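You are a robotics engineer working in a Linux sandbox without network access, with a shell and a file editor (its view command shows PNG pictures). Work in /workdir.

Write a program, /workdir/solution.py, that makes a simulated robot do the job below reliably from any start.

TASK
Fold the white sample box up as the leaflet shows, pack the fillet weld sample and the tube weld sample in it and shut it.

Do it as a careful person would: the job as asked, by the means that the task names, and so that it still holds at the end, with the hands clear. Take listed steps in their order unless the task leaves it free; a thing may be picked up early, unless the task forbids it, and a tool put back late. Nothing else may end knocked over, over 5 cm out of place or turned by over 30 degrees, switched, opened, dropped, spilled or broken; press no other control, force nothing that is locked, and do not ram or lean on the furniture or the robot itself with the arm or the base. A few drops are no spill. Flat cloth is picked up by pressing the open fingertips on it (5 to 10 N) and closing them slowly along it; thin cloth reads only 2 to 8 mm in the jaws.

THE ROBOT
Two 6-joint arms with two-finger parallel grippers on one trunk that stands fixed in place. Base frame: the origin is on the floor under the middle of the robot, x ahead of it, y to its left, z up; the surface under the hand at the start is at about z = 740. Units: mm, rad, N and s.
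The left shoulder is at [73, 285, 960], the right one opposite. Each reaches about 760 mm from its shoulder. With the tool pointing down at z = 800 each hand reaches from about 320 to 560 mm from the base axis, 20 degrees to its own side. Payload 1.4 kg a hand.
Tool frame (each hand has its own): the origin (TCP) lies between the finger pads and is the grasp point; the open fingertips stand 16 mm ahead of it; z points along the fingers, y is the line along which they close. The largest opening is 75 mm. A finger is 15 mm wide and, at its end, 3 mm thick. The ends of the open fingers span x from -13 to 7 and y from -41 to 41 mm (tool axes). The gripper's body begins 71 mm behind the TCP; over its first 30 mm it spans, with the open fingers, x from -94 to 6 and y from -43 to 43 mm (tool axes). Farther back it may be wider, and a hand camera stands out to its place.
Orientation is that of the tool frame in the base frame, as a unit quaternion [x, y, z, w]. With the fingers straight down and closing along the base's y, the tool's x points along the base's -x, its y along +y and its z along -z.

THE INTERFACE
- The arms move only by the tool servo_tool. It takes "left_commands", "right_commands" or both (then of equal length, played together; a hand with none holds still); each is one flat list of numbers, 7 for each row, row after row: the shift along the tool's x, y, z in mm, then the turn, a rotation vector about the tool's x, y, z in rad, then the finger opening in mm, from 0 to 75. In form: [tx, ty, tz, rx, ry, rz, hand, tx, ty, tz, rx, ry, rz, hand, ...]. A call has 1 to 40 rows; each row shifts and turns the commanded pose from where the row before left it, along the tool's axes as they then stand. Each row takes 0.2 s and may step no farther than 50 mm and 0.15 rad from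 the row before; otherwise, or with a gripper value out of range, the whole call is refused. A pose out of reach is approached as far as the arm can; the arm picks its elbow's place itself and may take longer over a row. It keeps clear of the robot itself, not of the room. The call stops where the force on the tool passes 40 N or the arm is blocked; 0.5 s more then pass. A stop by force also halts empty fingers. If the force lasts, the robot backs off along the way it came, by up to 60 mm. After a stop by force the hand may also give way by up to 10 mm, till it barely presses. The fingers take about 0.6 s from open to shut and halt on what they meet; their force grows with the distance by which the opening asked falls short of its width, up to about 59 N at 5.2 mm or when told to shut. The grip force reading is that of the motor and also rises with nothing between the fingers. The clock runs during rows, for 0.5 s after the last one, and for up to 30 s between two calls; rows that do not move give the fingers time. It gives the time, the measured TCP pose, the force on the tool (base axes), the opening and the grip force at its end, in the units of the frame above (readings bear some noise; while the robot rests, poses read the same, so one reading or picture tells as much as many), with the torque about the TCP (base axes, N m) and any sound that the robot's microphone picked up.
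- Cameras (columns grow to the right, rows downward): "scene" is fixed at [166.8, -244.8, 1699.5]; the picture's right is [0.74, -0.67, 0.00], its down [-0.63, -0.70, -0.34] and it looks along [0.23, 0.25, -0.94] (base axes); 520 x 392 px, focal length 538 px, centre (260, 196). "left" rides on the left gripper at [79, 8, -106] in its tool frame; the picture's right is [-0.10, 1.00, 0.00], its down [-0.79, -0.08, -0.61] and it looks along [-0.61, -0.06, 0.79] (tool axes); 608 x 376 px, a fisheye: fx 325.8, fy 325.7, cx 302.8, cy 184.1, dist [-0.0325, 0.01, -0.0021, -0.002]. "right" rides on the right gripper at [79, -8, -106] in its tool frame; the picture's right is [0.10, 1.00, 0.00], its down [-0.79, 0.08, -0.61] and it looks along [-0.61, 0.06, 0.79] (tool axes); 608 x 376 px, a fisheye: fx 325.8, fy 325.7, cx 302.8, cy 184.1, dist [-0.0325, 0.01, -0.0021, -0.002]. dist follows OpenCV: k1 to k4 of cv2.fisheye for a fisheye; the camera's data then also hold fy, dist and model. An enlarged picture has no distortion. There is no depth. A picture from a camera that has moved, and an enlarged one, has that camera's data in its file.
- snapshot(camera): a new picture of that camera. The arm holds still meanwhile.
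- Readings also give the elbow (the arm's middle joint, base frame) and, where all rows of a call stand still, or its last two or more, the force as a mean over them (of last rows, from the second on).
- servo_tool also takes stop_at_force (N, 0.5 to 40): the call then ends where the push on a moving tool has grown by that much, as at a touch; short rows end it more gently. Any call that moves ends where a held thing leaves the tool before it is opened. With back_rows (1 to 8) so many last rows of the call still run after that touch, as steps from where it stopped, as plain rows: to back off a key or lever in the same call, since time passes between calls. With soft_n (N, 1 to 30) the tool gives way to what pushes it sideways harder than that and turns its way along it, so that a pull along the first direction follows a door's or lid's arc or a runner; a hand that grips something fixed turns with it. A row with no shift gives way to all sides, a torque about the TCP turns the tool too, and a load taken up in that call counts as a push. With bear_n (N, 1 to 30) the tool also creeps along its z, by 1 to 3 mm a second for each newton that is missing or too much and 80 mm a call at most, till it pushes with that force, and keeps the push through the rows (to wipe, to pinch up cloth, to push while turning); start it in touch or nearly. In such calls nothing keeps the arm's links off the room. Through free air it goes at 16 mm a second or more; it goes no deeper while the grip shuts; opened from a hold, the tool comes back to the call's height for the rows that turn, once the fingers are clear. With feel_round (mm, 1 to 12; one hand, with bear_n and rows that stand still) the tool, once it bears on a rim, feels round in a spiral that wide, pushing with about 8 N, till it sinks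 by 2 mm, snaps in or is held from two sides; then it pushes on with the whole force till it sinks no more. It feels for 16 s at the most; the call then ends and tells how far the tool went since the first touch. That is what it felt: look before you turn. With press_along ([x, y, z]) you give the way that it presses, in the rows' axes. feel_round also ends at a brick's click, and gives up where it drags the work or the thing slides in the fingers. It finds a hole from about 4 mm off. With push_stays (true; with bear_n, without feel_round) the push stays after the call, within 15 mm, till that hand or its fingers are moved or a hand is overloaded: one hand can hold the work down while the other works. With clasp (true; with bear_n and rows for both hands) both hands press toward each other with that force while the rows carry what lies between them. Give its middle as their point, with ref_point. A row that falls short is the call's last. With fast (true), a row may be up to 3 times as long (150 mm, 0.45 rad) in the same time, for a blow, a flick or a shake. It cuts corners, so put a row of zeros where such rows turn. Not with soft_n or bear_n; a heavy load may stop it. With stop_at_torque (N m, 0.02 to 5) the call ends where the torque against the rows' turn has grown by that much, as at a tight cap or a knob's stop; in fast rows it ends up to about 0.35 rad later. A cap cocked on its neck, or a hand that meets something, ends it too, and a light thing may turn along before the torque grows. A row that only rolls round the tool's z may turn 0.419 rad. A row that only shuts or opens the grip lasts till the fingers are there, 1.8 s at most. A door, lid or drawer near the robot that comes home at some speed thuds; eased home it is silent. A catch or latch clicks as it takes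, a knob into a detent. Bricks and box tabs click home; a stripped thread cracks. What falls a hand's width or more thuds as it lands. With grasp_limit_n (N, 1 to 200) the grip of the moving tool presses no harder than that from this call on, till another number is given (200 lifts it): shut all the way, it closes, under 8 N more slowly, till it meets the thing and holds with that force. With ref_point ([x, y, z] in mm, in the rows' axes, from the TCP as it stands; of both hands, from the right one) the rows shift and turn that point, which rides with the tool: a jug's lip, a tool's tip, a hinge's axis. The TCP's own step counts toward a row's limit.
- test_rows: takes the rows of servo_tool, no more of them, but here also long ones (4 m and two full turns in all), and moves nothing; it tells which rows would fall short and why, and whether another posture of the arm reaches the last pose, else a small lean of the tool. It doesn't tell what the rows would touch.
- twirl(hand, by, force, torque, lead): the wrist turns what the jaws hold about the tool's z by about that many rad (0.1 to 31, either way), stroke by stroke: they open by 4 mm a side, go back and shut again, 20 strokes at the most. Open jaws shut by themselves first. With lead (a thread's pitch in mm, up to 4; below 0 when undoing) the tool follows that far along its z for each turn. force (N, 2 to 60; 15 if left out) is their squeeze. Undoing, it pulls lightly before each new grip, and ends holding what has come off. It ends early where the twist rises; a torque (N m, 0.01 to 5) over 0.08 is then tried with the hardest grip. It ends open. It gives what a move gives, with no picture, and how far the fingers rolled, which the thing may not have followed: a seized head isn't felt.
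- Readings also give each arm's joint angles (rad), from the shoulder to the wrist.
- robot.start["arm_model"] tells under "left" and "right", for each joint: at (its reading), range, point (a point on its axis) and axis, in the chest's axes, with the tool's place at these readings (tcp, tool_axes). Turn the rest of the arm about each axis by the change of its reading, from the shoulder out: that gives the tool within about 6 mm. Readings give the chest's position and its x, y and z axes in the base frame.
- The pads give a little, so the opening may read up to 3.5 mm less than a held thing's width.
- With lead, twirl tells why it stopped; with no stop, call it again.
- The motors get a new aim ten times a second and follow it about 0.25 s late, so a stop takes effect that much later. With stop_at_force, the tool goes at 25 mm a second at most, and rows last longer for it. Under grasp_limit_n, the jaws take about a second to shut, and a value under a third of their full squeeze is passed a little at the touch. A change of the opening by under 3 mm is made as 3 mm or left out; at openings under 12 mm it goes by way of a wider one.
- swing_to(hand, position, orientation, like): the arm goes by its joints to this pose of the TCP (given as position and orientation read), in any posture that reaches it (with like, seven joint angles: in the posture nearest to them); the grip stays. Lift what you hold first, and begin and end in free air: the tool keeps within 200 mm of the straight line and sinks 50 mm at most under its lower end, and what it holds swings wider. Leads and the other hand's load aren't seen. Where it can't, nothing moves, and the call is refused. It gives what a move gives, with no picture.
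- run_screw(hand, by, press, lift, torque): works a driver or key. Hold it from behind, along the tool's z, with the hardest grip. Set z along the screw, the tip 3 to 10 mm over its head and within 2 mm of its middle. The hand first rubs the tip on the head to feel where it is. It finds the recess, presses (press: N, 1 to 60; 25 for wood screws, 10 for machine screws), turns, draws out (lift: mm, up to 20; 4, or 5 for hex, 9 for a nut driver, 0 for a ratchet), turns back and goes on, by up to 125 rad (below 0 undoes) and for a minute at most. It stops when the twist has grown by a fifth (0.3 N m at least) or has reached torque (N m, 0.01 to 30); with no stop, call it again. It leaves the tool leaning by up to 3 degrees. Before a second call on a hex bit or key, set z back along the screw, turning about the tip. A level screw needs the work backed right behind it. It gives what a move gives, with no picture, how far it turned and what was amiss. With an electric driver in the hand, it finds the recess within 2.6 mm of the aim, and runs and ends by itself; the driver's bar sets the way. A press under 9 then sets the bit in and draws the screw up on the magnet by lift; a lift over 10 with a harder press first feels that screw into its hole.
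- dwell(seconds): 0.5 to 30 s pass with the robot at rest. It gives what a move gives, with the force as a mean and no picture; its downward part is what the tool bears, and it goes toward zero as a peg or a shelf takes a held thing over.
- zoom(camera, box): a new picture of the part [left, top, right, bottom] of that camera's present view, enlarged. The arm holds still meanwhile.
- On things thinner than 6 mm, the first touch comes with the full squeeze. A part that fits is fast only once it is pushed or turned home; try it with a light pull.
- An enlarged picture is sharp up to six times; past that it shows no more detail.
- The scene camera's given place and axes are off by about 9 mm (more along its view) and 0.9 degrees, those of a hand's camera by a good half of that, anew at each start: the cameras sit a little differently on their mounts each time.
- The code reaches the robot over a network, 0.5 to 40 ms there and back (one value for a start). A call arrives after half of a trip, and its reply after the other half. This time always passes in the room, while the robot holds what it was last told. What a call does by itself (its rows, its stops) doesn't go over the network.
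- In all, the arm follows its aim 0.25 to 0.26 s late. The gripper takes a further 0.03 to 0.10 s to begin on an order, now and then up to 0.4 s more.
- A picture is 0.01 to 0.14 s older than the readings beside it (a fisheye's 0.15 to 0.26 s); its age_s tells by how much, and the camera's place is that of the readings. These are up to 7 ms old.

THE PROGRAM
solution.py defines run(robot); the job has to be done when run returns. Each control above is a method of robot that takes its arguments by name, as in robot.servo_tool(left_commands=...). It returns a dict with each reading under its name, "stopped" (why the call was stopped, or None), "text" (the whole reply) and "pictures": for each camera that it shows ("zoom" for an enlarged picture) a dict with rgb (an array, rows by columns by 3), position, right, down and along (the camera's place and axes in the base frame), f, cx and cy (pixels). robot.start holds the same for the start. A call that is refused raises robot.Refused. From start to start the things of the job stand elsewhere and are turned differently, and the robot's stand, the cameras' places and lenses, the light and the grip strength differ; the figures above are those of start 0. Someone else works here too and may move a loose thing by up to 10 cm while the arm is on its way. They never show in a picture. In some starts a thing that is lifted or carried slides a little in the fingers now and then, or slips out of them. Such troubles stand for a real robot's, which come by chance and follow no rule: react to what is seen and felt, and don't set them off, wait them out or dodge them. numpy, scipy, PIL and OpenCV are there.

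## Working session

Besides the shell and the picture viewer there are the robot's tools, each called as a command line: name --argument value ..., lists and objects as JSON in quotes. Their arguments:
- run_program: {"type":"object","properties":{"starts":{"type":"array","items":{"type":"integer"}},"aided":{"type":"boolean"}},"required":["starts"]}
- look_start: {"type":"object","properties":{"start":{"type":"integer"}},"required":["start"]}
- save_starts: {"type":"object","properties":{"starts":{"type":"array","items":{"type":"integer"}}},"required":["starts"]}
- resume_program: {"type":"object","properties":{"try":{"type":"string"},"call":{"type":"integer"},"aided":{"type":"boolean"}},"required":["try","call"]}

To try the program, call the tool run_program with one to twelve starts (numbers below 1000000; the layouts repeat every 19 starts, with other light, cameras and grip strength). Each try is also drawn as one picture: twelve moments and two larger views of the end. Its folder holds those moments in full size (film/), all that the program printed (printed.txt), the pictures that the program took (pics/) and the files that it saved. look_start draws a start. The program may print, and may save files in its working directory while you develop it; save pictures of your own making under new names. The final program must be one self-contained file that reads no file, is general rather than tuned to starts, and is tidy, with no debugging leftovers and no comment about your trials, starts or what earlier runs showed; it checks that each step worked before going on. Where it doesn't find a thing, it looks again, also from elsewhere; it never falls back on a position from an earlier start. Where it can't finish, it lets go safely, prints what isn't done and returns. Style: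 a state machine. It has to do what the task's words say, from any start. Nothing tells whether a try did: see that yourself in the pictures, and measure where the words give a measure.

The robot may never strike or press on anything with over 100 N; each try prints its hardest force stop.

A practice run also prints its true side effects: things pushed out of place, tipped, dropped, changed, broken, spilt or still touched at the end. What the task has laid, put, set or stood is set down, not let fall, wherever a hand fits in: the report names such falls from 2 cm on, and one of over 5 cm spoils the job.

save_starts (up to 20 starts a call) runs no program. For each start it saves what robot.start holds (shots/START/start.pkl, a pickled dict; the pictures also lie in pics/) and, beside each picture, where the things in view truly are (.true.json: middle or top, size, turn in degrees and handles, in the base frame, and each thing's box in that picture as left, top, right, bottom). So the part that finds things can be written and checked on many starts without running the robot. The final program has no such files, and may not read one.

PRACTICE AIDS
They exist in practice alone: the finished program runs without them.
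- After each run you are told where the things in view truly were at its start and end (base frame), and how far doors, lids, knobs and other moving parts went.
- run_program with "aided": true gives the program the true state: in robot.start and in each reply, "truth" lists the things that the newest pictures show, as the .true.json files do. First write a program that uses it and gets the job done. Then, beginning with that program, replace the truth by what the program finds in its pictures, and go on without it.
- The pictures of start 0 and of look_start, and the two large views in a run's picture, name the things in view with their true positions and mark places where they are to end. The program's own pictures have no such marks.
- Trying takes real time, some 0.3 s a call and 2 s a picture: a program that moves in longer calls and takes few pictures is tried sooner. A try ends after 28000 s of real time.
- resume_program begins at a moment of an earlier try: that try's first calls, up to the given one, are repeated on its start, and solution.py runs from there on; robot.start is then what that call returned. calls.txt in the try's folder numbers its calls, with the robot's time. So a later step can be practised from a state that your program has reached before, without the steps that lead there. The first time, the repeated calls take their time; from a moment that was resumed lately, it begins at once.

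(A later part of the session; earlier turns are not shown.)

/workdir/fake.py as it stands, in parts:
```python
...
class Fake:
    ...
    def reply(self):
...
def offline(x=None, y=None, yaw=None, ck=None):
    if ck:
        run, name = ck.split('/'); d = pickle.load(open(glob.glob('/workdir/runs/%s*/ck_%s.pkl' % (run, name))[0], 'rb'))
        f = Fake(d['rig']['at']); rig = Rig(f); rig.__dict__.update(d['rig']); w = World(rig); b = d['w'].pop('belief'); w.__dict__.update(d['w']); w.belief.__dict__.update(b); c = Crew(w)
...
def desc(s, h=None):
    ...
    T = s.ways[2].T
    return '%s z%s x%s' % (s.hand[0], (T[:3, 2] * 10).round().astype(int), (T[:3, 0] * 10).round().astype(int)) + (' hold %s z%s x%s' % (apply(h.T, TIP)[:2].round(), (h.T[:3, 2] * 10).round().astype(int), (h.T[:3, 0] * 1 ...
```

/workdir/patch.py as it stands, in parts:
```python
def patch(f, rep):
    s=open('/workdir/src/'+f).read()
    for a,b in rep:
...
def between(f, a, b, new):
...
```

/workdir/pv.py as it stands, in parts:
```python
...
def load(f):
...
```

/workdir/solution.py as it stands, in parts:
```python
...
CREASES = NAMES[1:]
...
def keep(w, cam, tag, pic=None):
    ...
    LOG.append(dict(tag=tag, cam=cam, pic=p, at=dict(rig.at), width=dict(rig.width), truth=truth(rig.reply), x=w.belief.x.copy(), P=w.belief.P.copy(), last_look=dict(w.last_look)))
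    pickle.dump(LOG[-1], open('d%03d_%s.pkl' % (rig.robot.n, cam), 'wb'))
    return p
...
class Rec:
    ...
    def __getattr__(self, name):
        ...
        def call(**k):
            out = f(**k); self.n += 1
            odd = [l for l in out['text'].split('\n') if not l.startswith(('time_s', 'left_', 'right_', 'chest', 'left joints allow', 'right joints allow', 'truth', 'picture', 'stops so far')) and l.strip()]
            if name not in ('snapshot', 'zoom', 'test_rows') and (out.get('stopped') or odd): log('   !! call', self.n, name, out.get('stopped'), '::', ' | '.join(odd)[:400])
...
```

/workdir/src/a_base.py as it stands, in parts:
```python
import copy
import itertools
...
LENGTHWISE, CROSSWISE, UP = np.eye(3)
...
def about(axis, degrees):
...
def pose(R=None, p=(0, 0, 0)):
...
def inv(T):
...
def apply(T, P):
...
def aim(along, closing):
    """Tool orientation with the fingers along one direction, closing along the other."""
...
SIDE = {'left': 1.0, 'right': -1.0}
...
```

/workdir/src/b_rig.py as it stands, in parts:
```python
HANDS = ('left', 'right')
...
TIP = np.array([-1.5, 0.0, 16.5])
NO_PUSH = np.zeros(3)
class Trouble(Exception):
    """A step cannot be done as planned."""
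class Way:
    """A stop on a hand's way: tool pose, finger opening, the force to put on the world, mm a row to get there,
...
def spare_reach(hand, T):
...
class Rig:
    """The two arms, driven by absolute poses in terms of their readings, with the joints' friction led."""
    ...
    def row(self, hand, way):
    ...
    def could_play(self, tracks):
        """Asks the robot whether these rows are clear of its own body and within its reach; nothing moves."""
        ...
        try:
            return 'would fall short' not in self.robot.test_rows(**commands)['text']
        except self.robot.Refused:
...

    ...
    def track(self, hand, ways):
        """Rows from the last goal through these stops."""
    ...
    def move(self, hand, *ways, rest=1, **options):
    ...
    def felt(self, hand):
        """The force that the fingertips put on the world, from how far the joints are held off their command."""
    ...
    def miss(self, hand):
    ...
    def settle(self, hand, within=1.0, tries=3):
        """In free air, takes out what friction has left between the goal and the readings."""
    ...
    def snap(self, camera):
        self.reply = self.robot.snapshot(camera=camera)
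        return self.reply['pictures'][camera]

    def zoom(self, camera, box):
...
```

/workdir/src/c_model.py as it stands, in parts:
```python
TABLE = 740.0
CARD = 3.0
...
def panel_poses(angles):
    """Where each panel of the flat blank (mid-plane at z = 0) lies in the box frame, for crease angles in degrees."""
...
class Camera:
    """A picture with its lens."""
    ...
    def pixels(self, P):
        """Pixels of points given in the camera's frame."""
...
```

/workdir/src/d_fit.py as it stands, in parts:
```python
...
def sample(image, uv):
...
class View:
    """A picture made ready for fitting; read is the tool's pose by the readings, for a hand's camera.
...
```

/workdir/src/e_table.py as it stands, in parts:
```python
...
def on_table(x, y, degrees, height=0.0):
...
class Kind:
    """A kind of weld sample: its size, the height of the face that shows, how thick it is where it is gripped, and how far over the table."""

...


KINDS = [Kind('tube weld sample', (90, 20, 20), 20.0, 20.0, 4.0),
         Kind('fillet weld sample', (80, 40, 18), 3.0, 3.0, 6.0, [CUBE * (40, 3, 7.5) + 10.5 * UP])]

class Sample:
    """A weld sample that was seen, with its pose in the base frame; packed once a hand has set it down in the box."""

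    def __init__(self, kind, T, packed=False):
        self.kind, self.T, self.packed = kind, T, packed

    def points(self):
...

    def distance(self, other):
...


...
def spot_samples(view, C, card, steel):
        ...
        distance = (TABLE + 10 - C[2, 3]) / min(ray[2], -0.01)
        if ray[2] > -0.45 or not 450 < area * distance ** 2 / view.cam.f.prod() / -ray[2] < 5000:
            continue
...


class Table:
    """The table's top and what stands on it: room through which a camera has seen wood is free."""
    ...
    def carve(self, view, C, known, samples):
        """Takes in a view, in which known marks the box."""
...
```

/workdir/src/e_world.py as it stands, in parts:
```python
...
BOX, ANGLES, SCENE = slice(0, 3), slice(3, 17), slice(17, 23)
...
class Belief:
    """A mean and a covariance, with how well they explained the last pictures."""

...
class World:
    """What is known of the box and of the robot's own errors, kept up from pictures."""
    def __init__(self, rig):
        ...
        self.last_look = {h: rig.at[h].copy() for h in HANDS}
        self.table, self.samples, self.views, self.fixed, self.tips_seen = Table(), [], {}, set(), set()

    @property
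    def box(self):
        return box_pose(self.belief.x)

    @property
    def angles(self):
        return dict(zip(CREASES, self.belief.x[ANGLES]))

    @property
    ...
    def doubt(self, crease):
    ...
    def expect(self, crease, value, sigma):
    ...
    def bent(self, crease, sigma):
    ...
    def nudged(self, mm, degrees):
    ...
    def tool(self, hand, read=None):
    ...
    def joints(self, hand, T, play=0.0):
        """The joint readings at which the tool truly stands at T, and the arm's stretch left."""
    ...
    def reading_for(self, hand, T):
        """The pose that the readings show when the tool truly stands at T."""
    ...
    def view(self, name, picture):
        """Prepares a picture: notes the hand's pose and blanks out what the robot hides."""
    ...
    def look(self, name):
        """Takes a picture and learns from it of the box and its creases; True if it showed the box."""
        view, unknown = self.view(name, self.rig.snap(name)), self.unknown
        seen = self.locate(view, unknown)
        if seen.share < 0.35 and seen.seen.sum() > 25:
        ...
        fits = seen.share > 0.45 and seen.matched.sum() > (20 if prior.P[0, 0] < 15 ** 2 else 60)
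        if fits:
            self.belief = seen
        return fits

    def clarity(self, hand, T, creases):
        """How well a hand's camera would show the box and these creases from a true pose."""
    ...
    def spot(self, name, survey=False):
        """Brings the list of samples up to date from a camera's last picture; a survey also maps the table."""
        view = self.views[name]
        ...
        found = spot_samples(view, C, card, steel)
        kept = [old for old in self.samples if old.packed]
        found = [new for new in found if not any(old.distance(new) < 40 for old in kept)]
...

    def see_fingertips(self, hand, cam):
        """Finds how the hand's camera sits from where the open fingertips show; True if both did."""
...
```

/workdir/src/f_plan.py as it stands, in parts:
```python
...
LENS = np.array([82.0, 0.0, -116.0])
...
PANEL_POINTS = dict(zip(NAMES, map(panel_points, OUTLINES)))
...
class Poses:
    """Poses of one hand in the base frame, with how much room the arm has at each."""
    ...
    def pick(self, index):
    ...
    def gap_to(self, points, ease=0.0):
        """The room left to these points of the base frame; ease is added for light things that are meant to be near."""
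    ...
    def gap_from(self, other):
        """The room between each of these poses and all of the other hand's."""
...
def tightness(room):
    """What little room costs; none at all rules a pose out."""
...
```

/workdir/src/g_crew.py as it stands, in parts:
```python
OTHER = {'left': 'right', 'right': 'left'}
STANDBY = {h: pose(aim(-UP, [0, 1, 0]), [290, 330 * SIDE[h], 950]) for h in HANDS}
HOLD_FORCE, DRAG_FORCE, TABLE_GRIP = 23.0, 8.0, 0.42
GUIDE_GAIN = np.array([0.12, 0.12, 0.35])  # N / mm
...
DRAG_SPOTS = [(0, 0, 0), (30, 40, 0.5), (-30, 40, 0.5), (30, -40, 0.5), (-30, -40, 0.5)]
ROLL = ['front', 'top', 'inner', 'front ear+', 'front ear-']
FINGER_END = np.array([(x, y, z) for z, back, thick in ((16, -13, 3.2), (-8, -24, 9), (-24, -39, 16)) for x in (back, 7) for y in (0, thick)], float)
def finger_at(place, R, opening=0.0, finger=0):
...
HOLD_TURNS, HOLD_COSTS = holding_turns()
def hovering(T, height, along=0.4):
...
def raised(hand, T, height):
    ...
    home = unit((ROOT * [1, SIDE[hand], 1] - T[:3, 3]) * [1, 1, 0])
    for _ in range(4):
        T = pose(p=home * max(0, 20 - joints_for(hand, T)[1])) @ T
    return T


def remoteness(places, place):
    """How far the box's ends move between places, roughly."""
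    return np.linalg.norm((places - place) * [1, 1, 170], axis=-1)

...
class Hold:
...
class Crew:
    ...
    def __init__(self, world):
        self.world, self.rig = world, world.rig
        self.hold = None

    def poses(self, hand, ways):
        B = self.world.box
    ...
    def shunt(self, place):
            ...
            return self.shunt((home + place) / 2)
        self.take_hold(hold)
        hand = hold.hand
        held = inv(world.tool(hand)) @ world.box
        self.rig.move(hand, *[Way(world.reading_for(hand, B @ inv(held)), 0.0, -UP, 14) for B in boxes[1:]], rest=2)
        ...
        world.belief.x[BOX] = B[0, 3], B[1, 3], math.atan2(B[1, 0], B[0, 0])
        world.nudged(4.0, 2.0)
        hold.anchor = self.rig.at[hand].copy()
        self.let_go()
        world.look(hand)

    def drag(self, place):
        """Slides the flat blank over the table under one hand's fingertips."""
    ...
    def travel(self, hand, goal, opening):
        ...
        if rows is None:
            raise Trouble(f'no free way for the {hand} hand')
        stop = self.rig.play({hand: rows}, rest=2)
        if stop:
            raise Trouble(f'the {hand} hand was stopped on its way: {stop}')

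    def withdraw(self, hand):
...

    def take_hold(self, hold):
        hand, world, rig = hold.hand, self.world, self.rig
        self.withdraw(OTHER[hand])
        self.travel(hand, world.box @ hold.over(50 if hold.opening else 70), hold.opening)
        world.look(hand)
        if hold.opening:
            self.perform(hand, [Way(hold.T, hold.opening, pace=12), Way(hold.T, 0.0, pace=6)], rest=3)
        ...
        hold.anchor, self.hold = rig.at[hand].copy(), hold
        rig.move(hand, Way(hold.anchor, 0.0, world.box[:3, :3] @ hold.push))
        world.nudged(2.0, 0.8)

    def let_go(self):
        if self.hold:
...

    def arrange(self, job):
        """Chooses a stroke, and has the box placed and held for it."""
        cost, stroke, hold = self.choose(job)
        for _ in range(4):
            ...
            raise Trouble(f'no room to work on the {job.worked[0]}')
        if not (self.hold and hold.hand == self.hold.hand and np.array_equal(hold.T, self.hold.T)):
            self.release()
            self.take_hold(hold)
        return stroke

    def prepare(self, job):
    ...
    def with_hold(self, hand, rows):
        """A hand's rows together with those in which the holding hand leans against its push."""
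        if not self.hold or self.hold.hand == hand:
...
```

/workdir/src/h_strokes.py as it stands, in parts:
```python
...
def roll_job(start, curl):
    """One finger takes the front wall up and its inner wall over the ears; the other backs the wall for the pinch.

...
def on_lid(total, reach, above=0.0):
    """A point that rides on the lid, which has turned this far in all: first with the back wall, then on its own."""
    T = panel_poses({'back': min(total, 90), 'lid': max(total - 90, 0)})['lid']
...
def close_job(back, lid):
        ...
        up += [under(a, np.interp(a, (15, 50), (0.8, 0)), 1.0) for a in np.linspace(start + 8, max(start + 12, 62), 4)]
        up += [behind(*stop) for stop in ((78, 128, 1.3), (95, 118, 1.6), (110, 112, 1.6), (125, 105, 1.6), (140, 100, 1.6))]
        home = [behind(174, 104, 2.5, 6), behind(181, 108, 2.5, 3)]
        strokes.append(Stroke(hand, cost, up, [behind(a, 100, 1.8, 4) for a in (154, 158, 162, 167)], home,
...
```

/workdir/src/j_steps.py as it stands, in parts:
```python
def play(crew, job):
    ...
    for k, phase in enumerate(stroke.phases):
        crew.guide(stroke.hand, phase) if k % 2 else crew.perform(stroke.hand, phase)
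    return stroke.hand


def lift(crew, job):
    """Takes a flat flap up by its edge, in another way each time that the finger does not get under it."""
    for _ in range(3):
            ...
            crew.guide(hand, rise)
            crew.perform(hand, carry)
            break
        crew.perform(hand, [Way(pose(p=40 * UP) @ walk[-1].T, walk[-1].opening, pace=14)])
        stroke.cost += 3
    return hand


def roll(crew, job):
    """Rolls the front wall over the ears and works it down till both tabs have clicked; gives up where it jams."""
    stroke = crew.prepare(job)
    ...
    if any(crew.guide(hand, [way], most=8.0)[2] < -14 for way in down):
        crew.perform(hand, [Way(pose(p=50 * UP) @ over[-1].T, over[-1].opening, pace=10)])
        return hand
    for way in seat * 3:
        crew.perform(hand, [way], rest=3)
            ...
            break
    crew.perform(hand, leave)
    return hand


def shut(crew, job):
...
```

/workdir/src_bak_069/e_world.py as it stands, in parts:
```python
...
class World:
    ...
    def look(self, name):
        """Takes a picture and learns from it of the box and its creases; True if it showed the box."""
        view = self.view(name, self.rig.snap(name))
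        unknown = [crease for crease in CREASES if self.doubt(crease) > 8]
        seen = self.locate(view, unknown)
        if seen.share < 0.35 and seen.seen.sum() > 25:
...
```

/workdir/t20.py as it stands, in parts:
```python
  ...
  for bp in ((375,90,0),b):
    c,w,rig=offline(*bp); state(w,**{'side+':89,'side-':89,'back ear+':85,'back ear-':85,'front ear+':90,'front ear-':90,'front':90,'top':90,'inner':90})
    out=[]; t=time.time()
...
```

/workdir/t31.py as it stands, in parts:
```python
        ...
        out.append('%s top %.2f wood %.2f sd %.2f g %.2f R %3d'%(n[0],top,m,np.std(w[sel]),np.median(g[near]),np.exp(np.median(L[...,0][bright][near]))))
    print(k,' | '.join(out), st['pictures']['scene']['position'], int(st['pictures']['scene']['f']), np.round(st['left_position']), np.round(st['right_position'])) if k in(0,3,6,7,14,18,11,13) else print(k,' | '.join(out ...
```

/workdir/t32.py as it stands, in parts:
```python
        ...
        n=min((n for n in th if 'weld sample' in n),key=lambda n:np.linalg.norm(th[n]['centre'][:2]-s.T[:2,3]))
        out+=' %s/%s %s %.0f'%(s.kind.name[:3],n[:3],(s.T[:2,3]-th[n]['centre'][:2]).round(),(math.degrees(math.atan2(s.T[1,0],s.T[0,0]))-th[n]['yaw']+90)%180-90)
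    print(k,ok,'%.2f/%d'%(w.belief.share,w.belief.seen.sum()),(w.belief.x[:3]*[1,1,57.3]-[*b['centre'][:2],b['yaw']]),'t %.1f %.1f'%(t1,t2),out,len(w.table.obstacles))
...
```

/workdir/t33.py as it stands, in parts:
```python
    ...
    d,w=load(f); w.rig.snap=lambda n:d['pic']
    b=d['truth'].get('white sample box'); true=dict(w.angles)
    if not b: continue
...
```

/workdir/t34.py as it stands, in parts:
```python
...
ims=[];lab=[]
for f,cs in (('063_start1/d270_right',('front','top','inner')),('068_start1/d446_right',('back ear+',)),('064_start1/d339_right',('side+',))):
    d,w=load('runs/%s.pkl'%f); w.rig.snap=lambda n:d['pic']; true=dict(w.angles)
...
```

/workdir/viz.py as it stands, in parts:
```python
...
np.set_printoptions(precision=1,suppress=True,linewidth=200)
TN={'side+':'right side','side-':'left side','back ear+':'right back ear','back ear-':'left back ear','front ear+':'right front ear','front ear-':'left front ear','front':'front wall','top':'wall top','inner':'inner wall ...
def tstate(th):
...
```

```bash
cd /workdir && python3 - <<'E'
from patch import *
patch('e_table.py',[
('''    """A weld sample that was seen, with its pose in the base frame; packed once a hand has set it down in the box."""

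    def __init__(self, kind, T, packed=False):
        self.kind, self.T, self.packed = kind, T, packed
''','''    """A weld sample that was seen, with its pose."""

    def __init__(self, kind, T):
        self.kind, self.T = kind, T

    def moved(self, T):
        return Sample(self.kind, T @ self.T)
'''),
('ray[2] > -0.45','ray[2] > -0.35'),
('''KINDS = [Kind('tube weld sample', (90, 20, 20), 20.0, 20.0, 4.0),
         Kind('fillet weld sample', (80, 40, 18), 3.0, 3.0, 6.0, [CUBE * (40, 3, 7.5) + 10.5 * UP])]''',
'''KINDS = [Kind('fillet weld sample', (80, 40, 18), 3.0, 3.0, 6.0, [CUBE * (40, 3, 7.5) + 10.5 * UP]),
         Kind('tube weld sample', (90, 20, 20), 20.0, 20.0, 4.0)]'''),
])
patch('e_world.py',[
('''        self.table, self.samples, self.views, self.fixed, self.tips_seen = Table(), [], {}, set(), set()
''','''        self.table, self.views, self.fixed, self.tips_seen, self.found = Table(), {}, set(), set(), False
        self.loose, self.packed = [], []  # Samples, in the base frame and in the box frame.
'''),
('''    @property
    def loose(self):
        return [thing for thing in self.samples if not thing.packed]

    @property
    def unknown(self):
        return [crease for crease in CREASES if self.doubt(crease) > 8]
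''','''    @property
    def unclear(self):
        return [crease for crease in CREASES if self.doubt(crease) > 2.5]
'''),
('''        view, unknown = self.view(name, self.rig.snap(name)), self.unknown
''','''        view = self.view(name, self.rig.snap(name))
        unknown = [crease for crease in CREASES if self.doubt(crease) > 8]
'''),
('''        if fits:
            self.belief = seen
''','''        if fits:
            self.belief, self.found = seen, True
'''),
('''        """Brings the list of samples up to date from a camera's last picture; a survey also maps the table."""''',
'''        """The samples in a camera's last picture; the list of loose ones is brought up to date. A survey also maps the table."""'''),
])
between('e_world.py','        kept = [old for old in self.samples if old.packed]','    def see_fingertips','''        loose = [new for new in found if all(old.moved(self.box).distance(new) > 40 for old in self.packed)]
        for old in self.loose:
            uv = view.cam.pixels(apply(inv(C), old.points()))
            gone = sample(view.usable * view.wood, uv).min() > 0.99
            if not gone and all(old.distance(new) > 40 for new in found):
                loose.append(old)
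        self.loose = loose[:len(KINDS) - len(self.packed)]
        if survey:
            self.table.carve(view, C, card, self.loose)
        return found

''')
patch('g_crew.py',[
('''HOLD_FORCE, DRAG_FORCE''','''LOOKOUTS = {h: [pose(about(CROSSWISE, -tilt) @ aim(-UP, CROSSWISE), (x, y * SIDE[h], z))
                for x, y, z, tilt in ((290, 330, 990, 0), (320, 130, 990, 0), (400, 260, 1060, 22))] for h in HANDS}
VIEW_DISTANCE = 125.0
HOLD_FORCE, DRAG_FORCE'''),
('''        self.hold = None

    def poses''','''        self.hold, self.worker, self.worked = None, 'right', []

    def poses'''),
('''        self.take_hold(hold)
        hand = hold.hand
        held''','''        if not self.take_hold(hold):
            return
        hand = hold.hand
        held'''),
('''        self.let_go()
        world.look(hand)

    def drag''','''        self.let_go()
        self.inspect(hand)

    def drag'''),
('''        self.take_hold(hold)
        hand, start''','''        if not self.take_hold(hold):
            return
        hand, start'''),
('''        world.nudged(4.0, 2.0)
        self.let_go()
        world.look(hand)
''','''        world.nudged(8.0, 5.0)
        self.let_go()
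        self.inspect(hand)
'''),
('''    def take_hold(self, hold):
        hand, world, rig = hold.hand, self.world, self.rig
        self.withdraw(OTHER[hand])
        self.travel(hand, world.box @ hold.over(50 if hold.opening else 70), hold.opening)
        world.look(hand)
''','''    def vantage(self, hand, target, creases, eyes):
        """The pose that shows a point and these creases best, from another place than any of these; None if there is none."""
        world = self.world
        T = np.array([pose(R, target - VIEW_DISTANCE * R[:, 2]) for R in HOLD_TURNS])
        poses = Poses(world, hand, T, self.rig.opening[hand], NO_PUSH)
        cost = HOLD_COSTS / 2 + np.abs(poses.q - self.rig.joints[hand]).max(1) + tightness(poses.room)
        poses, cost = poses.pick(np.argsort(cost)[:200]), np.sort(cost)[:200]
        cost += tightness(np.minimum.reduce([poses.gap_to(self.card()), poses.gap_to(world.clutter), poses.gap_from(self.standing(OTHER[hand]))]))
        lenses, tried, best = poses.T[:, :3, :3] @ LENS + poses.T[:, :3, 3], [], (np.inf, None)
        for k in np.argsort(cost)[:np.isfinite(cost).sum()]:
            if len(tried) < 24 and all(np.linalg.norm(lenses[k] - eye) > gap for group, gap in ((eyes, 80), (tried, 45)) for eye in group):
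                tried.append(lenses[k])
                best = min(best, (cost[k] - 4 * world.clarity(hand, poses.T[k], creases), poses.T[k]), key=lambda entry: entry[0])
        return best[1]

    def looks(self, hand, target=None, here=True):
        """Looks from where a hand is, then from one side after another, at a point or else at what is unclear of the box.

        Yields whether the box showed."""
        world, eyes = self.world, []
        if here:
            eyes.append(apply(world.tool(hand), LENS))
            yield world.look(hand)
        for _ in range(3):
            creases, frames = world.unclear, panel_poses(world.angles)
            middle = np.mean([apply(frames[name], PANEL_POINTS[name]).mean(0) for name in creases or ['base']], 0)
            T = self.vantage(hand, apply(world.box, middle) if target is None else target, creases, eyes)
            if T is None:
                return
            eyes.append(apply(T, LENS))
            rows = self.route(hand, T, self.rig.opening[hand])[1]
            if rows:
                self.follow(hand, rows)
                yield world.look(hand)

    def inspect(self, hand):
        """Looks at the box till its place and its creases are clear, with the other hand too if need be."""
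        world, shown = self.world, False
        for here in (True, False):
            if not here:
                self.release()
                self.withdraw(hand)
                hand = OTHER[hand]
            for fits in self.looks(hand, here=here):
                shown |= fits
                if shown and not world.unclear:
                    return
        if not shown:
            world.found = False
            raise Trouble('the box is not where it was')
        for crease in world.unclear:
            world.expect(crease, world.angles[crease], 2.4)

    def approach(self, hand, T, opening):
        """Brings a hand to a pose in the box frame; False if the box turns out not to be as it was thought to be."""
        world, hold = self.world, self.hold
        before = world.belief.x[:17].copy()
        self.travel(hand, world.box @ T, opening)
        there = self.rig.goal[hand]
        self.inspect(hand)
        if remoteness(world.belief.x[BOX], before[BOX]) > 25 or np.abs(world.belief.x[ANGLES] - before[ANGLES]).max() > 12 or self.hold is not hold:
            return False
        if self.rig.goal[hand] is not there:
            self.travel(hand, world.box @ T, opening)
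        return True

    def take_hold(self, hold):
        """False if the box has moved meanwhile."""
        hand, world, rig = hold.hand, self.world, self.rig
        self.withdraw(OTHER[hand])
        if not self.approach(hand, hold.over(50 if hold.opening else 70), hold.opening):
            return False
'''),
('''        rig.move(hand, Way(hold.anchor, 0.0, world.box[:3, :3] @ hold.push))
        world.nudged(2.0, 0.8)
''','''        rig.move(hand, Way(hold.anchor, 0.0, world.box[:3, :3] @ hold.push))
        world.nudged(2.0, 0.8)
        return True
'''),
('''            raise Trouble(f'no free way for the {hand} hand')
        stop = self.rig.play''','''            raise Trouble(f'no free way for the {hand} hand')
        self.follow(hand, rows)

    def follow(self, hand, rows):
        stop = self.rig.play'''),
('''    def arrange(self, job):
        """Chooses a stroke, and has the box placed and held for it."""
''','''    def back_off(self):
        """After a mishap: lifts the free hand clear of the box, then the one that holds it."""
        world, rig, hold = self.world, self.rig, self.hold
        self.hold = None
        if hold:
            rig.move(hold.hand, Way(rig.at[hold.hand], 0.0, -10 * UP))
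        for hand in sorted(HANDS, key=lambda h: bool(hold) and h == hold.hand):
            T, opening = world.tool(hand), max(rig.width[hand], 24.0 * (rig.width[hand] > 1.5))
            rise = min(TABLE + 120 - T[2, 3], 90.0)
            for along in (0.4, 1.0, 0.0) if rise > 0 else ():
                rows = rig.track(hand, [Way(rig.at[hand], opening, pace=8), Way(world.reading_for(hand, hovering(T, rise, along)), pace=10)])
                if min(spare_reach(hand, row.T) for row in rows) >= 2 and not rig.play({hand: rows}):
                    break
        world.nudged(10.0, 4.0)
        for crease in set(self.worked) - world.fixed:
            world.bent(crease, 20.0)
        self.worked = []

    def arrange(self, job):
        """Chooses a stroke, and has the box placed and held for it; None if the box has moved meanwhile."""
'''),
('''        if not (self.hold and hold.hand == self.hold.hand and np.array_equal(hold.T, self.hold.T)):
            self.release()
            self.take_hold(hold)
        return stroke
''','''        kept = self.hold and hold.hand == self.hold.hand and np.array_equal(hold.T, self.hold.T)
        if kept and np.linalg.norm(self.lack(hold.hand, hold)[:2]) < 14:
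            return stroke
        self.release()
        return stroke if self.take_hold(hold) else None
'''),
('''        for _ in range(4):
            stroke = self.arrange(job)
            self.travel(stroke.hand, self.world.box @ stroke.ways[0].T, stroke.ways[0].opening)
            self.world.look(stroke.hand)
            if self.rig.could_play(self.with_hold(stroke.hand, self.rig.track(stroke.hand, self.readings(stroke.hand, stroke.ways)))):
                return stroke
            job.margin += 7
''','''        self.worked = []
        for _ in range(5):
            stroke = self.arrange(job)
            if stroke and self.approach(stroke.hand, stroke.ways[0].T, stroke.ways[0].opening):
                if self.rig.could_play(self.with_hold(stroke.hand, self.rig.track(stroke.hand, self.readings(stroke.hand, stroke.ways)))):
                    self.worker, self.worked = stroke.hand, job.worked
                    self.world.nudged(4.0, 1.5)
                    return stroke
                job.margin += 7
'''),
])
patch('h_strokes.py',[
('''        up += [behind(*stop) for stop in ((78, 128, 1.3), (95, 118, 1.6), (110, 112, 1.6), (125, 105, 1.6), (140, 100, 1.6))]
''','''        if back + lid > 60:
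            face = panel_poses({'back': back, 'lid': lid})['lid']
            up = [Way(finger_at(apply(face, [0, 139.8 + reach, -off]), R), 0.0, pace=12) for reach, off in ((150, 45), (120, 20), (120, 4))]
        up += [behind(*stop) for stop in ((78, 128, 1.3), (95, 118, 1.6), (110, 112, 1.6), (125, 105, 1.6), (140, 100, 1.6)) if stop[0] > back + lid + 8]
'''),
])
E
cat > src/i_pack.py <<'E'


# Places (x, y, turn) in the box; the first two go together, and so do the last two.
BERTHS = [(0, -32, 0), (0, 40, 0), (-34, 8, 90), (34, 8, 90)]
CARRY_HEIGHT, SIGHT_HEIGHT = 95.0, 85.0


def grip(kind, finger, slant, lean=0.0, skew=0.0):
    """The tool's pose in a sample's frame, with the fingers' lowest corner just clear of what is under them."""
    R = about(UP, skew) @ about(LENGTHWISE, lean) @ about(CROSSWISE, slant) @ aim(-UP, finger * CROSSWISE)
    T = finger_at(np.zeros(3), R)
    ends = np.vstack([(FINGER_END + [0, kind.thickness / 2 + 6, 0]) * [1, s, 1] for s in (1, -1)])
    return pose(p=(kind.clearance - apply(T, ends)[:, 2].min()) * UP) @ T


def about_end(kind, tilt, lean):
    """A sample tipped along and across its length, resting on its lowest edge."""
    rise = kind.size[:2] / 2 @ np.abs(np.sin(np.radians([tilt, lean])))
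    return pose(about(CROSSWISE, tilt) @ about(LENGTHWISE, lean), rise * UP)


class Carry:
    """A way to pack a sample: the hand, its grip in the sample's frame, its pose in the box frame, and where the sample then lies."""

    def __init__(self, hand, pick, place, packed):
        self.hand, self.pick, self.place, self.packed = hand, pick, place, packed


def plan_carry(crew, thing):
    """The easiest way to take a sample to a free berth; None if there is none."""
    world, card, kind = crew.world, crew.card(), thing.kind
    others = [other.moved(world.box) for other in world.packed] + [other for other in world.loose if other is not thing]
    others = np.vstack([world.table.obstacles] + [other.points() for other in others])
    berths = [Sample(kind, on_table(x, y, turn + flip, CARD)) for x, y, turn in BERTHS for flip in (0, 180)]
    berths = [b for b in berths if np.linalg.norm(b.moved(world.box).points()[:, None, :2] - others[:, :2], axis=-1).min(initial=99) > 14]
    grips = list(itertools.product((1, -1), range(-40, 41, 10)))
    turns = list(itertools.product((0, 12, -12, 24, -24), (0, 14, -14, 28, -28)))
    picks = np.array([[grip(kind, *one, *turn) for turn in turns] for one in grips])
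    pick_cost = np.array([[(slant / 20) ** 2 + (lean / 8) ** 2 + (skew / 10) ** 2 for lean, skew in turns] for _, slant in grips])
    ends = list(itertools.product(berths, (0, 10, -10), (0, 10, -10)))
    sets = np.array([[berth.T @ about_end(kind, tilt, lean) @ grip(kind, *one) for berth, tilt, lean in ends] for one in grips])
    set_cost = np.array([(tilt / 5) ** 2 + (lean / 5) ** 2 for _, tilt, lean in ends])

    def room(hand, T, opening, height):
        flat = T.reshape(-1, 4, 4)
        stops = [Poses(world, hand, hovering(flat, h), opening, NO_PUSH) for h in (0, height)]
        gaps = [np.minimum.reduce([p.room, p.gap_to(card, 6), p.gap_to(others, 8)]) for p in stops]
        return np.minimum(*gaps).reshape(T.shape[:2])

    best = (np.inf, None)
    for hand in HANDS if berths else ():
        taking = pick_cost + tightness(room(hand, thing.T @ picks, kind.thickness + 30, SIGHT_HEIGHT))
        if np.isfinite(taking).any():
            setting = set_cost + tightness(room(hand, world.box @ sets, kind.thickness + 14, CARRY_HEIGHT))
            total = taking.min(1) + setting.min(1)
            g = total.argmin()
            if total[g] < best[0]:
                k = setting[g].argmin()
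                best = (total[g], Carry(hand, picks[g, taking[g].argmin()], sets[g, k], ends[k][0]))
    return best[1]


def sight(crew, hand, thing):
    """The sample as a hand's camera now finds it, turned the same way round; None if it is nowhere near."""
    for _ in crew.looks(hand, thing.T[:3, 3]):
        found = [new for new in crew.world.spot(hand) if new.distance(thing) < 130]
        if found:
            new = min(found, key=thing.distance)
            new.T = new.T @ on_table(0, 0, 180 * (new.T[:3, 0] @ thing.T[:3, 0] < 0))
            return new
    return None


def carry(crew, thing, plan):
    """Grips a sample and sets it down in the box; True if it was still held when it got there."""
    world, rig, hand, thickness = crew.world, crew.rig, plan.hand, thing.kind.thickness
    wide, loose, T = thickness + 30.0, thickness + 14.0, thing.T @ plan.pick

    def go(*ways, **options):
        return rig.move(hand, *[Way(world.reading_for(hand, w.T), w.opening, w.push, w.pace) for w in ways], **options)

    def holding():
        return max(thickness - 4, 1.0) < rig.width[hand] < thickness + 14

    def set_down(T):
        go(Way(hovering(T, 10), 0.0, UP, 14), Way(T, 0.0, -2 * UP, 3), rest=2)
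        held = holding()
        go(Way(T, loose, pace=4), Way(T, loose), Way(hovering(T, CARRY_HEIGHT), loose, pace=14))
        return held

    go(Way(hovering(T, 22), wide, pace=16))
    rig.settle(hand)
    go(Way(T, wide, pace=6))
    go(Way(T, 0.0, pace=6), rest=4)
    if not holding():
        go(Way(T, wide, pace=8), Way(hovering(T, SIGHT_HEIGHT), wide, pace=16))
        return False
    go(Way(hovering(T, 10), 0.0, UP, 6), Way(hovering(T, SIGHT_HEIGHT), 0.0, UP, 16))
    try:
        crew.travel(hand, world.box @ hovering(plan.place, CARRY_HEIGHT), 0.0)
    except Trouble:
        if holding():
            crew.travel(hand, hovering(T, SIGHT_HEIGHT), 0.0)
            set_down(T)
        return False
    world.look(hand)
    return holding() and set_down(world.box @ plan.place)
E
python3 - <<'E'
import sys; sys.path.insert(0,'/workdir')
from patch import *
patch('j_steps.py',[
('''        crew.guide(stroke.hand, phase) if k % 2 else crew.perform(stroke.hand, phase)
    return stroke.hand
''','''        crew.guide(stroke.hand, phase) if k % 2 else crew.perform(stroke.hand, phase)
'''),
('''    """Takes a flat flap up by its edge, in another way each time that the finger does not get under it."""''',
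 '''    """Takes a flat flap up by its edge, in another way each time that the finger does not get under it; True if it did."""'''),
('''            crew.perform(hand, carry)
            break
''','''            crew.perform(hand, carry)
            return True
'''),
('''        stroke.cost += 3
    return hand
''','''        stroke.cost += 3
    return False
'''),
('''till both tabs have clicked; gives up where it jams."""''','''till both tabs have clicked; False if it jams."""'''),
('''over[-1].opening, pace=10)])
        return hand
''','''over[-1].opening, pace=10)])
        return False
'''),
('''    crew.perform(hand, leave)
    return hand
''','''    crew.perform(hand, leave)
    return crew.rig.clicks >= before + 2
'''),
('''    crew.perform(hand, leave)
    return hold.hand
''','''    crew.perform(hand, leave)
    crew.withdraw(hand)
    crew.worker = hold.hand
'''),
])
E
cat > src/k_task.py <<'E'


MOST_TRIES = {'survey': 6, 'inspect': 120, 'pack': 10}


class Task:
    """The state machine: each state is a method, and the next one follows from what was last seen."""

    def __init__(self, crew):
        self.crew, self.world, self.rig = crew, crew.world, crew.rig
        self.tries, self.locked = collections.Counter(), False

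    def next_state(self):
        world = self.world
        if not world.found:
            return self.survey,
        if world.unclear:
            return self.inspect,
        if not self.locked:
            return self.next_fold()
        if len(world.packed) < len(KINDS):
            return (self.pack,) if world.loose else (self.survey,)
        return self.next_closing()

    def next_fold(self):
        angles = self.world.angles
        for side in SIDES:
            if angles[side.crease] < 65:
                return self.fold_side, side
        for ear in EARS:
            if angles[ear.name] < 42:
                return self.turn_ear, ear
            if angles[ear.name] < 86 - 2 * self.tries[self.squash_ear, ear]:
                return self.squash_ear, ear
        if angles['front'] < 15:
            return self.fold, FRONT
        for side in SIDES:
            if angles[side.crease] < 83 and self.tries[self.nudge, side] <= self.tries[self.roll_front,]:
                return self.nudge, side
        return self.roll_front,

    def next_closing(self):
        angles = self.world.angles
        turned = angles['back'] + angles['lid']
        if turned > 172:
            return None
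        for flap, least in ((WINGS[0], 84), (WINGS[1], 84), (TUCK, 60)):
            if turned < 30 and angles[flap.crease] < least - 2 * self.tries[self.fold, flap]:
                return self.fold, flap
        return (self.raise_lid,) if turned < 5 else (self.shut_lid,)

    def survey(self):
        """Looks the table over with the fixed camera and with both hands, and the box from near by."""
        crew, world = self.crew, self.world
        crew.release()
        if self.tries[self.survey,] > 1 and not world.found:
            world.nudged(60.0, 20.0)
        for hand in HANDS:
            crew.withdraw(hand)
        self.glance('scene')
        for hand in HANDS:
            for T in LOOKOUTS[hand]:
                rows = crew.route(hand, T, 75.0)[1]
                if rows:
                    crew.follow(hand, rows)
                    self.glance(hand)
            if world.found:
                any(crew.looks(hand, here=False))
            self.glance('scene')
            crew.withdraw(hand)

    def glance(self, camera):
        self.world.look(camera)
        if self.world.found:
            self.world.spot(camera, survey=True)

    def inspect(self):
        self.crew.inspect(self.crew.worker)
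        if self.world.loose:
            self.world.spot(self.crew.worker)

    def fold(self, flap):
        start = self.world.angles[flap.crease]
        if math.radians(start) * flap.places[0][1] < 12:
            done = lift(self.crew, flap.lift_job())
        else:
            done = play(self.crew, flap.push_job(start)) or True
        self.world.expect(flap.crease, rest_after(flap.top) if done else start, 30.0)
        if flap is FRONT:
            for crease in ('top', 'inner'):
                self.world.bent(crease, 2.0)
        return done

    def fold_side(self, side):
        if self.fold(side):
            for ear in side.panels[1:]:
                self.world.expect(ear, -25.0, 20.0)

    def nudge(self, side):
        play(self.crew, side.nudge_job(self.world.angles[side.crease]))
        self.world.bent(side.crease, 4.0)

    def turn_ear(self, ear):
        play(self.crew, ear.turn_job(self.world.angles[ear.wall], self.world.angles[ear.name]))
        self.world.expect(ear.name, 60.0, 30.0)
        self.world.bent(ear.wall, 3.0)

    def squash_ear(self, ear):
        play(self.crew, ear.squash_job(self.world.angles[ear.name]))
        self.world.expect(ear.name, 90.0, 30.0)
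        self.world.bent(ear.wall, 3.0)

    def roll_front(self):
        world, angles = self.world, self.world.angles
        self.locked = roll(self.crew, roll_job(angles['front'], angles['top'] + angles['inner']))
        if self.locked:
            for crease, angle in zip(ROLL, (90.0, 88.0, 92.0, 90.0, 90.0)):
                world.expect(crease, angle, 1.0)
            world.fixed |= {*ROLL, 'side+', 'side-'}
        else:
            for crease, angle in zip(ROLL, (52.0, 30.0, 30.0)):
                world.expect(crease, angle, 30.0)
            for crease in ROLL[3:]:
                world.bent(crease, 10.0)
        for side in SIDES:
            world.bent(side.crease, 4.0)

    def pack(self):
        crew, world = self.crew, self.world
        crew.release()
        thing = min(world.loose, key=lambda thing: KINDS.index(thing.kind))
        plan = plan_carry(crew, thing)
        if plan is None:
            raise Trouble(f'no hand can pack the {thing.kind.name}')
        hand, wide = plan.hand, thing.kind.thickness + 30
        crew.withdraw(OTHER[hand])
        crew.travel(hand, hovering(thing.T @ plan.pick, SIGHT_HEIGHT), wide)
        there, seen = self.rig.goal[hand], sight(crew, hand, thing)
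        if seen and (seen.kind is not thing.kind or np.linalg.norm(seen.points() - thing.points(), axis=1).max() > 25):
            return
        world.loose = [other for other in world.loose if other.distance(seen or thing) > 1]
        if seen is None:
            return
        if self.rig.goal[hand] is not there:
            crew.travel(hand, hovering(seen.T @ plan.pick, SIGHT_HEIGHT), wide)
        if carry(crew, seen, plan):
            world.packed.append(plan.packed)
            seen = sight(crew, hand, plan.packed.moved(world.box))
            if seen and seen.distance(plan.packed.moved(world.box)) < 40:
                world.packed[-1] = Sample(thing.kind, inv(world.box) @ seen.T)
        else:
            sight(crew, hand, seen)

    def raise_lid(self):
        lift(self.crew, raise_job())
        self.world.expect('back', 0.0, 2.0)
        self.world.expect('lid', 8.0, 5.0)

    def shut_lid(self):
        world = self.world
        shut(self.crew, close_job(world.angles['back'], world.angles['lid']))
        world.fixed |= set(CREASES) - {'back', 'lid'}
        for crease in ('back', 'lid'):
            world.expect(crease, 90.0, 30.0)

    def step(self, action, *things):
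        action(*things)

    def run(self):
        """Goes from state to state; returns what kept it from finishing, or None."""
        mishap = None
        while state := self.next_state():
            self.tries[state] += 1
            if self.tries[state] > MOST_TRIES.get(state[0].__name__, 5):
                return f'{state[0].__name__.replace("_", " ")} failed' + f' ({mishap})' * bool(mishap)
            try:
                self.step(*state)
            except Trouble as trouble:
                mishap = trouble
                self.crew.back_off()
        return None
E
sed -i 's/^import copy$/import collections\nimport copy/' src/a_base.py
cp src/dev.py tmp/dev_old.py
cat > src/dev.py <<'E'


import pickle, time as _time
_f = open('log.txt', 'w')
np.set_printoptions(precision=1, suppress=True, linewidth=200)
X, Y = np.eye(3)[:2]
def log(*a):
    print(*a, file=_f, flush=True)
def truth(reply):
    return {t['name'].replace('white sample box ', ''): t for t in reply.get('truth', [])}
TN={'side+':'right side','side-':'left side','back ear+':'right back ear','back ear-':'left back ear','front ear+':'right front ear','front ear-':'left front ear','front':'front wall','top':'wall top','inner':'inner wall','back':'back wall','lid':'lid','wing+':'right lid wing','wing-':'left lid wing','flap':'lid flap'}
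SHORT={'side+':'S+','side-':'S-','back ear+':'be+','back ear-':'be-','front ear+':'fe+','front ear-':'fe-','front':'F','top':'T','inner':'I','back':'B','lid':'L','wing+':'w+','wing-':'w-','flap':'fl'}
def true_angles(reply):
    th = truth(reply)
    return {k: th[v]['now'] for k, v in TN.items() if v in th}
_last = {}
def angles(reply, full=False):
    b = truth(reply).get('white sample box', {}); A = true_angles(reply)
    if b: A['box'] = (*b['centre'], b['yaw'], b['tilt'])
    out = ' '.join('%s=%s' % (SHORT.get(k, k), '%.0f' % v if k != 'box' else ','.join('%d' % u for u in v)) for k, v in A.items()
                   if (v != _last.get(k) if k == 'box' else abs(v - (0 if full else _last.get(k, 0))) > 0.9))
    for k, v in A.items():
        if k == 'box' or abs(v - _last.get(k, 0)) > 0.9: _last[k] = v
    return out
def state_of(w):
    d = {k: v for k, v in w.__dict__.items() if k not in ('rig', 'views', 'belief', 'table', 'loose', 'packed')}
    d.update(belief=dict(w.belief.__dict__), table=dict(w.table.__dict__), loose=[(KINDS.index(s.kind), s.T) for s in w.loose], packed=[(KINDS.index(s.kind), s.T) for s in w.packed])
    return copy.deepcopy(d)
def set_state(w, d):
    d = copy.deepcopy(d); w.belief.__dict__.update(d.pop('belief')); w.table.__dict__.update(d.pop('table', {}))
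    for k in ('loose', 'packed'): d[k] = [Sample(KINDS[i], T) for i, T in d[k]]
    w.__dict__.update(d)
def errors(w, reply):
    b = truth(reply).get('white sample box')
    e = {k: w.angles[k] - v for k, v in true_angles(reply).items()}
    return ('err %s' % (w.belief.x[:3] * [1, 1, 57.3] - [*b['centre'][:2], b['yaw']]).round().astype(int) if b else 'box %s' % (w.belief.x[:3] * [1, 1, 57.3]).round()) + ''.join(
        ' %s%+.0f' % (SHORT[k], v) for k, v in e.items() if abs(v) > 2.5 and w.doubt(k) < 2.5) + ''.join(' %s?' % SHORT[k] for k in w.unclear)
_look = World.look
def _l(w, name):
    rig = w.rig; before = state_of(w); before.pop('table'); snap = rig.snap; got = []
    rig.snap = lambda n: got.append(snap(n)) or got[0]
    t = _time.process_time()
    try: ok = _look(w, name)
    finally: del rig.snap
    pickle.dump(dict(cam=name, pic=got[0], at=dict(rig.at), width=dict(rig.width), truth=truth(rig.reply), state=before), open('d%03d_%s.pkl' % (rig.robot.n, name), 'wb'))
    log('  look', rig.robot.n, name[0], ('%.2f/%d' % (w.belief.share, w.belief.seen.sum()) if ok else 'FAIL'), errors(w, rig.reply), '%.0fs' % (_time.process_time() - t) * (_time.process_time() - t > 3))
    return ok
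World.look = _l
_spot = World.spot
def _sp(w, name, survey=False):
    found = _spot(w, name, survey); th = {n: t for n, t in truth(w.rig.reply).items() if 'weld sample' in n}; out = ''
    for s in found:
        n = min(th, key=lambda n: np.linalg.norm(th[n]['centre'][:2] - s.T[:2, 3]), default=None)
        out += ' %s/%s %s %.0f' % (s.kind.name[:3], n[:3], (s.T[:2, 3] - th[n]['centre'][:2]).round().astype(int), (math.degrees(math.atan2(s.T[1, 0], s.T[0, 0])) - th[n]['yaw'] + 90) % 180 - 90) if n else ' %s %s' % (s.kind.name[:3], s.T[:2, 3].round())
    if found: log('  look   spot', out, '| loose', len(w.loose))
    return found
World.spot = _sp
def zoom_at(w, P, half=45):
    c = w.rig.scene_data
    d = np.asarray(P) - c['position']; u = c['cx'] + c['f'] * (d @ c['right']) / (d @ c['along']); v = c['cy'] + c['f'] * (d @ c['down']) / (d @ c['along'])
    half = half * c['f'] / np.linalg.norm(d)
    u = np.clip(u, half, 520 - half); v = np.clip(v, half * .75, 392 - half * .75)
    return w.rig.zoom('scene', [u - half, v - half * .75, u + half, v + half * .75])
def shot(w, P=(0, 0, 30), half=170):
    zoom_at(w, apply(w.box, P), half)
def sync(w):
    for k, v in true_angles(w.rig.reply).items(): w.expect(k, v, 1.0)
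class Rec:
    def __init__(self, robot, n=0):
        self.r, self.n, self.start, self.Refused, self.t = robot, n, robot.start, robot.Refused, 0
    def __getattr__(self, name):
        f = getattr(self.r, name)
        def call(**k):
            out = f(**k); self.n += 1; self.t = out.get('time_s', self.t)
            odd = [l for l in out['text'].split('\n') if not l.startswith(('time_s', 'left_', 'right_', 'chest', 'left joints allow', 'right joints allow', 'truth', 'picture', 'stops so far')) and l.strip()]
            if name not in ('snapshot', 'zoom', 'test_rows') and (out.get('stopped') or odd): log('   !! call', self.n, name, out.get('stopped'), '::', ' | '.join(odd)[:300])
            return out
        return call
def key_of(state):
    return (state[0].__name__,) + tuple(getattr(t, 'name', None) or t.crease for t in state[1:])
def ckpt(task, name=None):
    c, w, rig = task.crew, task.world, task.rig
    d = dict(n=rig.robot.n, rig={k: v for k, v in rig.__dict__.items() if k not in ('robot', 'reply')}, hold=c.hold and vars(c.hold), crew=(c.worker, c.worked), w=state_of(w),
             views={n: (dict(vars(v.cam)), v.read) for n, v in w.views.items()}, task={k: v for k, v in vars(task).items() if k not in ('crew', 'world', 'rig', 'tries')}, tries={key_of(k): v for k, v in task.tries.items()})
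    pickle.dump(d, open('ck_%s.pkl' % (name or rig.robot.n), 'wb'))
def restore(robot, path):
    """path: 'run_start/call', e.g. '070_start3/120'"""
    import glob
    run, name = path.split('/')
    d = pickle.load(open(glob.glob('/workdir/runs/%s*/ck_%s.pkl' % (run, name))[0], 'rb'))
    rig = Rig.__new__(Rig); rig.__dict__.update(d['rig']); rig.robot = Rec(robot, d['n']); rig.reply = robot.start
    w = World(rig); set_state(w, d['w']); c = Crew(w); c.worker, c.worked = d['crew']; task = Task(c); vars(task).update(d['task'])
    for n, (cam, read) in d['views'].items():
        k = Camera.__new__(Camera); vars(k).update(cam); w.views[n] = View(n, k, read)
    things = {getattr(t, 'name', None) or t.crease: t for t in EARS + SIDES + WINGS + [FRONT, TUCK]}
    for k, v in d['tries'].items():
        if hasattr(task, k[0]): task.tries[(getattr(task, k[0]),) + tuple(things[n] for n in k[1:])] = v
    if d['hold']: c.hold = Hold(None, None, -23.0 * UP, 0.0); c.hold.__dict__.update(d['hold'])
    return task, c, w, rig
def begin(robot):
    rig = Rig(Rec(robot)); rig.scene_data = {k: v for k, v in robot.start['pictures']['scene'].items() if k != 'rgb'}; w = World(rig); c = Crew(w)
    return Task(c), c, w, rig
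def tip(w, h, tag='', finger=0):
    rig = w.rig; R = w.box[:3, :3]
    log(tag, h[0], 'tip', apply(inv(w.box) @ w.tool(h), TIP + [0, finger * rig.width[h] / 2, -.5]), 'w %.0f' % rig.width[h], 'miss', (rig.miss(h) @ R).round().astype(int), 'felt', (rig.felt(h) @ R).round().astype(int), '|', angles(rig.reply))
def tell(c, s):
    T = s.ways[2].T; h = c.hold
    return '%s z%s x%s ' % (s.hand[0], (T[:3, 2] * 10).round().astype(int), (T[:3, 0] * 10).round().astype(int)) + ('hold %s z%s' % (apply(h.T, TIP)[:2].round().astype(int), (h.T[:3, 2] * 10).round().astype(int)) if h else '')
def guard(f):
    def run(robot):
        try: f(robot)
        except Exception:
            import traceback; log(traceback.format_exc()[-700:])
    return run
def wrap_method(cls, name, before=None, after=None):
    f = getattr(cls, name)
    def g(self, *a, **k):
        if before: before(self, *a)
        r = f(self, *a, **k)
        if after: after(self, r, *a)
        return r
    setattr(cls, name, g)
VERBOSE, LOUD = [False], set()
wrap_method(Crew, 'drag', lambda c, p: log(' DRAG', p * [1, 1, 57.3]), lambda c, r, p: log('  ->', angles(c.rig.reply)))
wrap_method(Crew, 'shunt', lambda c, p: log(' SHUNT', p * [1, 1, 57.3]), lambda c, r, p: log('  ->', angles(c.rig.reply)))
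wrap_method(Crew, 'perform', None, lambda c, r, h, ways: VERBOSE[0] and tip(c.world, h, '   .'))
wrap_method(Crew, 'together', None, lambda c, r, ways: VERBOSE[0] and [tip(c.world, h, '   &') for h in ways])
_prepare = Crew.prepare
def _pr(self, job):
    v, VERBOSE[0] = VERBOSE[0], False
    s = _prepare(self, job); log(' job', self.rig.robot.n, tell(self, s), 'margin %d' % job.margin * (job.margin > 0)); VERBOSE[0] = v
    return s
Crew.prepare = _pr
def _step(self, action, *things):
    name = action.__name__
    if name != 'inspect':
        ckpt(self); log('STATE', self.rig.robot.n, 't%d cpu%d' % (self.rig.robot.t, _time.process_time()), *key_of((action, *things)))
    VERBOSE[0] = name in LOUD or 'all' in LOUD
    try: action(*things)
    except Trouble as t:
        log(' TROUBLE', self.rig.robot.n, t); raise
    finally: VERBOSE[0] = False
    if name == 'inspect':
        w = self.world
        log('  =', angles(self.rig.reply) if 'truth' in self.rig.reply else '', '| est', ' '.join('%s=%.0f' % (SHORT[k], v) for k, v in w.angles.items() if abs(v - _est.get(k, 0)) > 2)); _est.update(w.angles)
_est = {}
Task.step = _step
E
cat > exp18.py <<'E'


def run(robot):
    task, c, w, rig = begin(robot)
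    task.step(task.survey); ckpt(task, 'end')
    log('END t%d' % rig.robot.t, w.found, w.tips_seen, [(s.kind.name[:3], s.T[:2, 3].round()) for s in w.loose], len(w.table.obstacles), errors(w, rig.reply))
E
./mk.sh exp18.py
```

```text
(no output)
```

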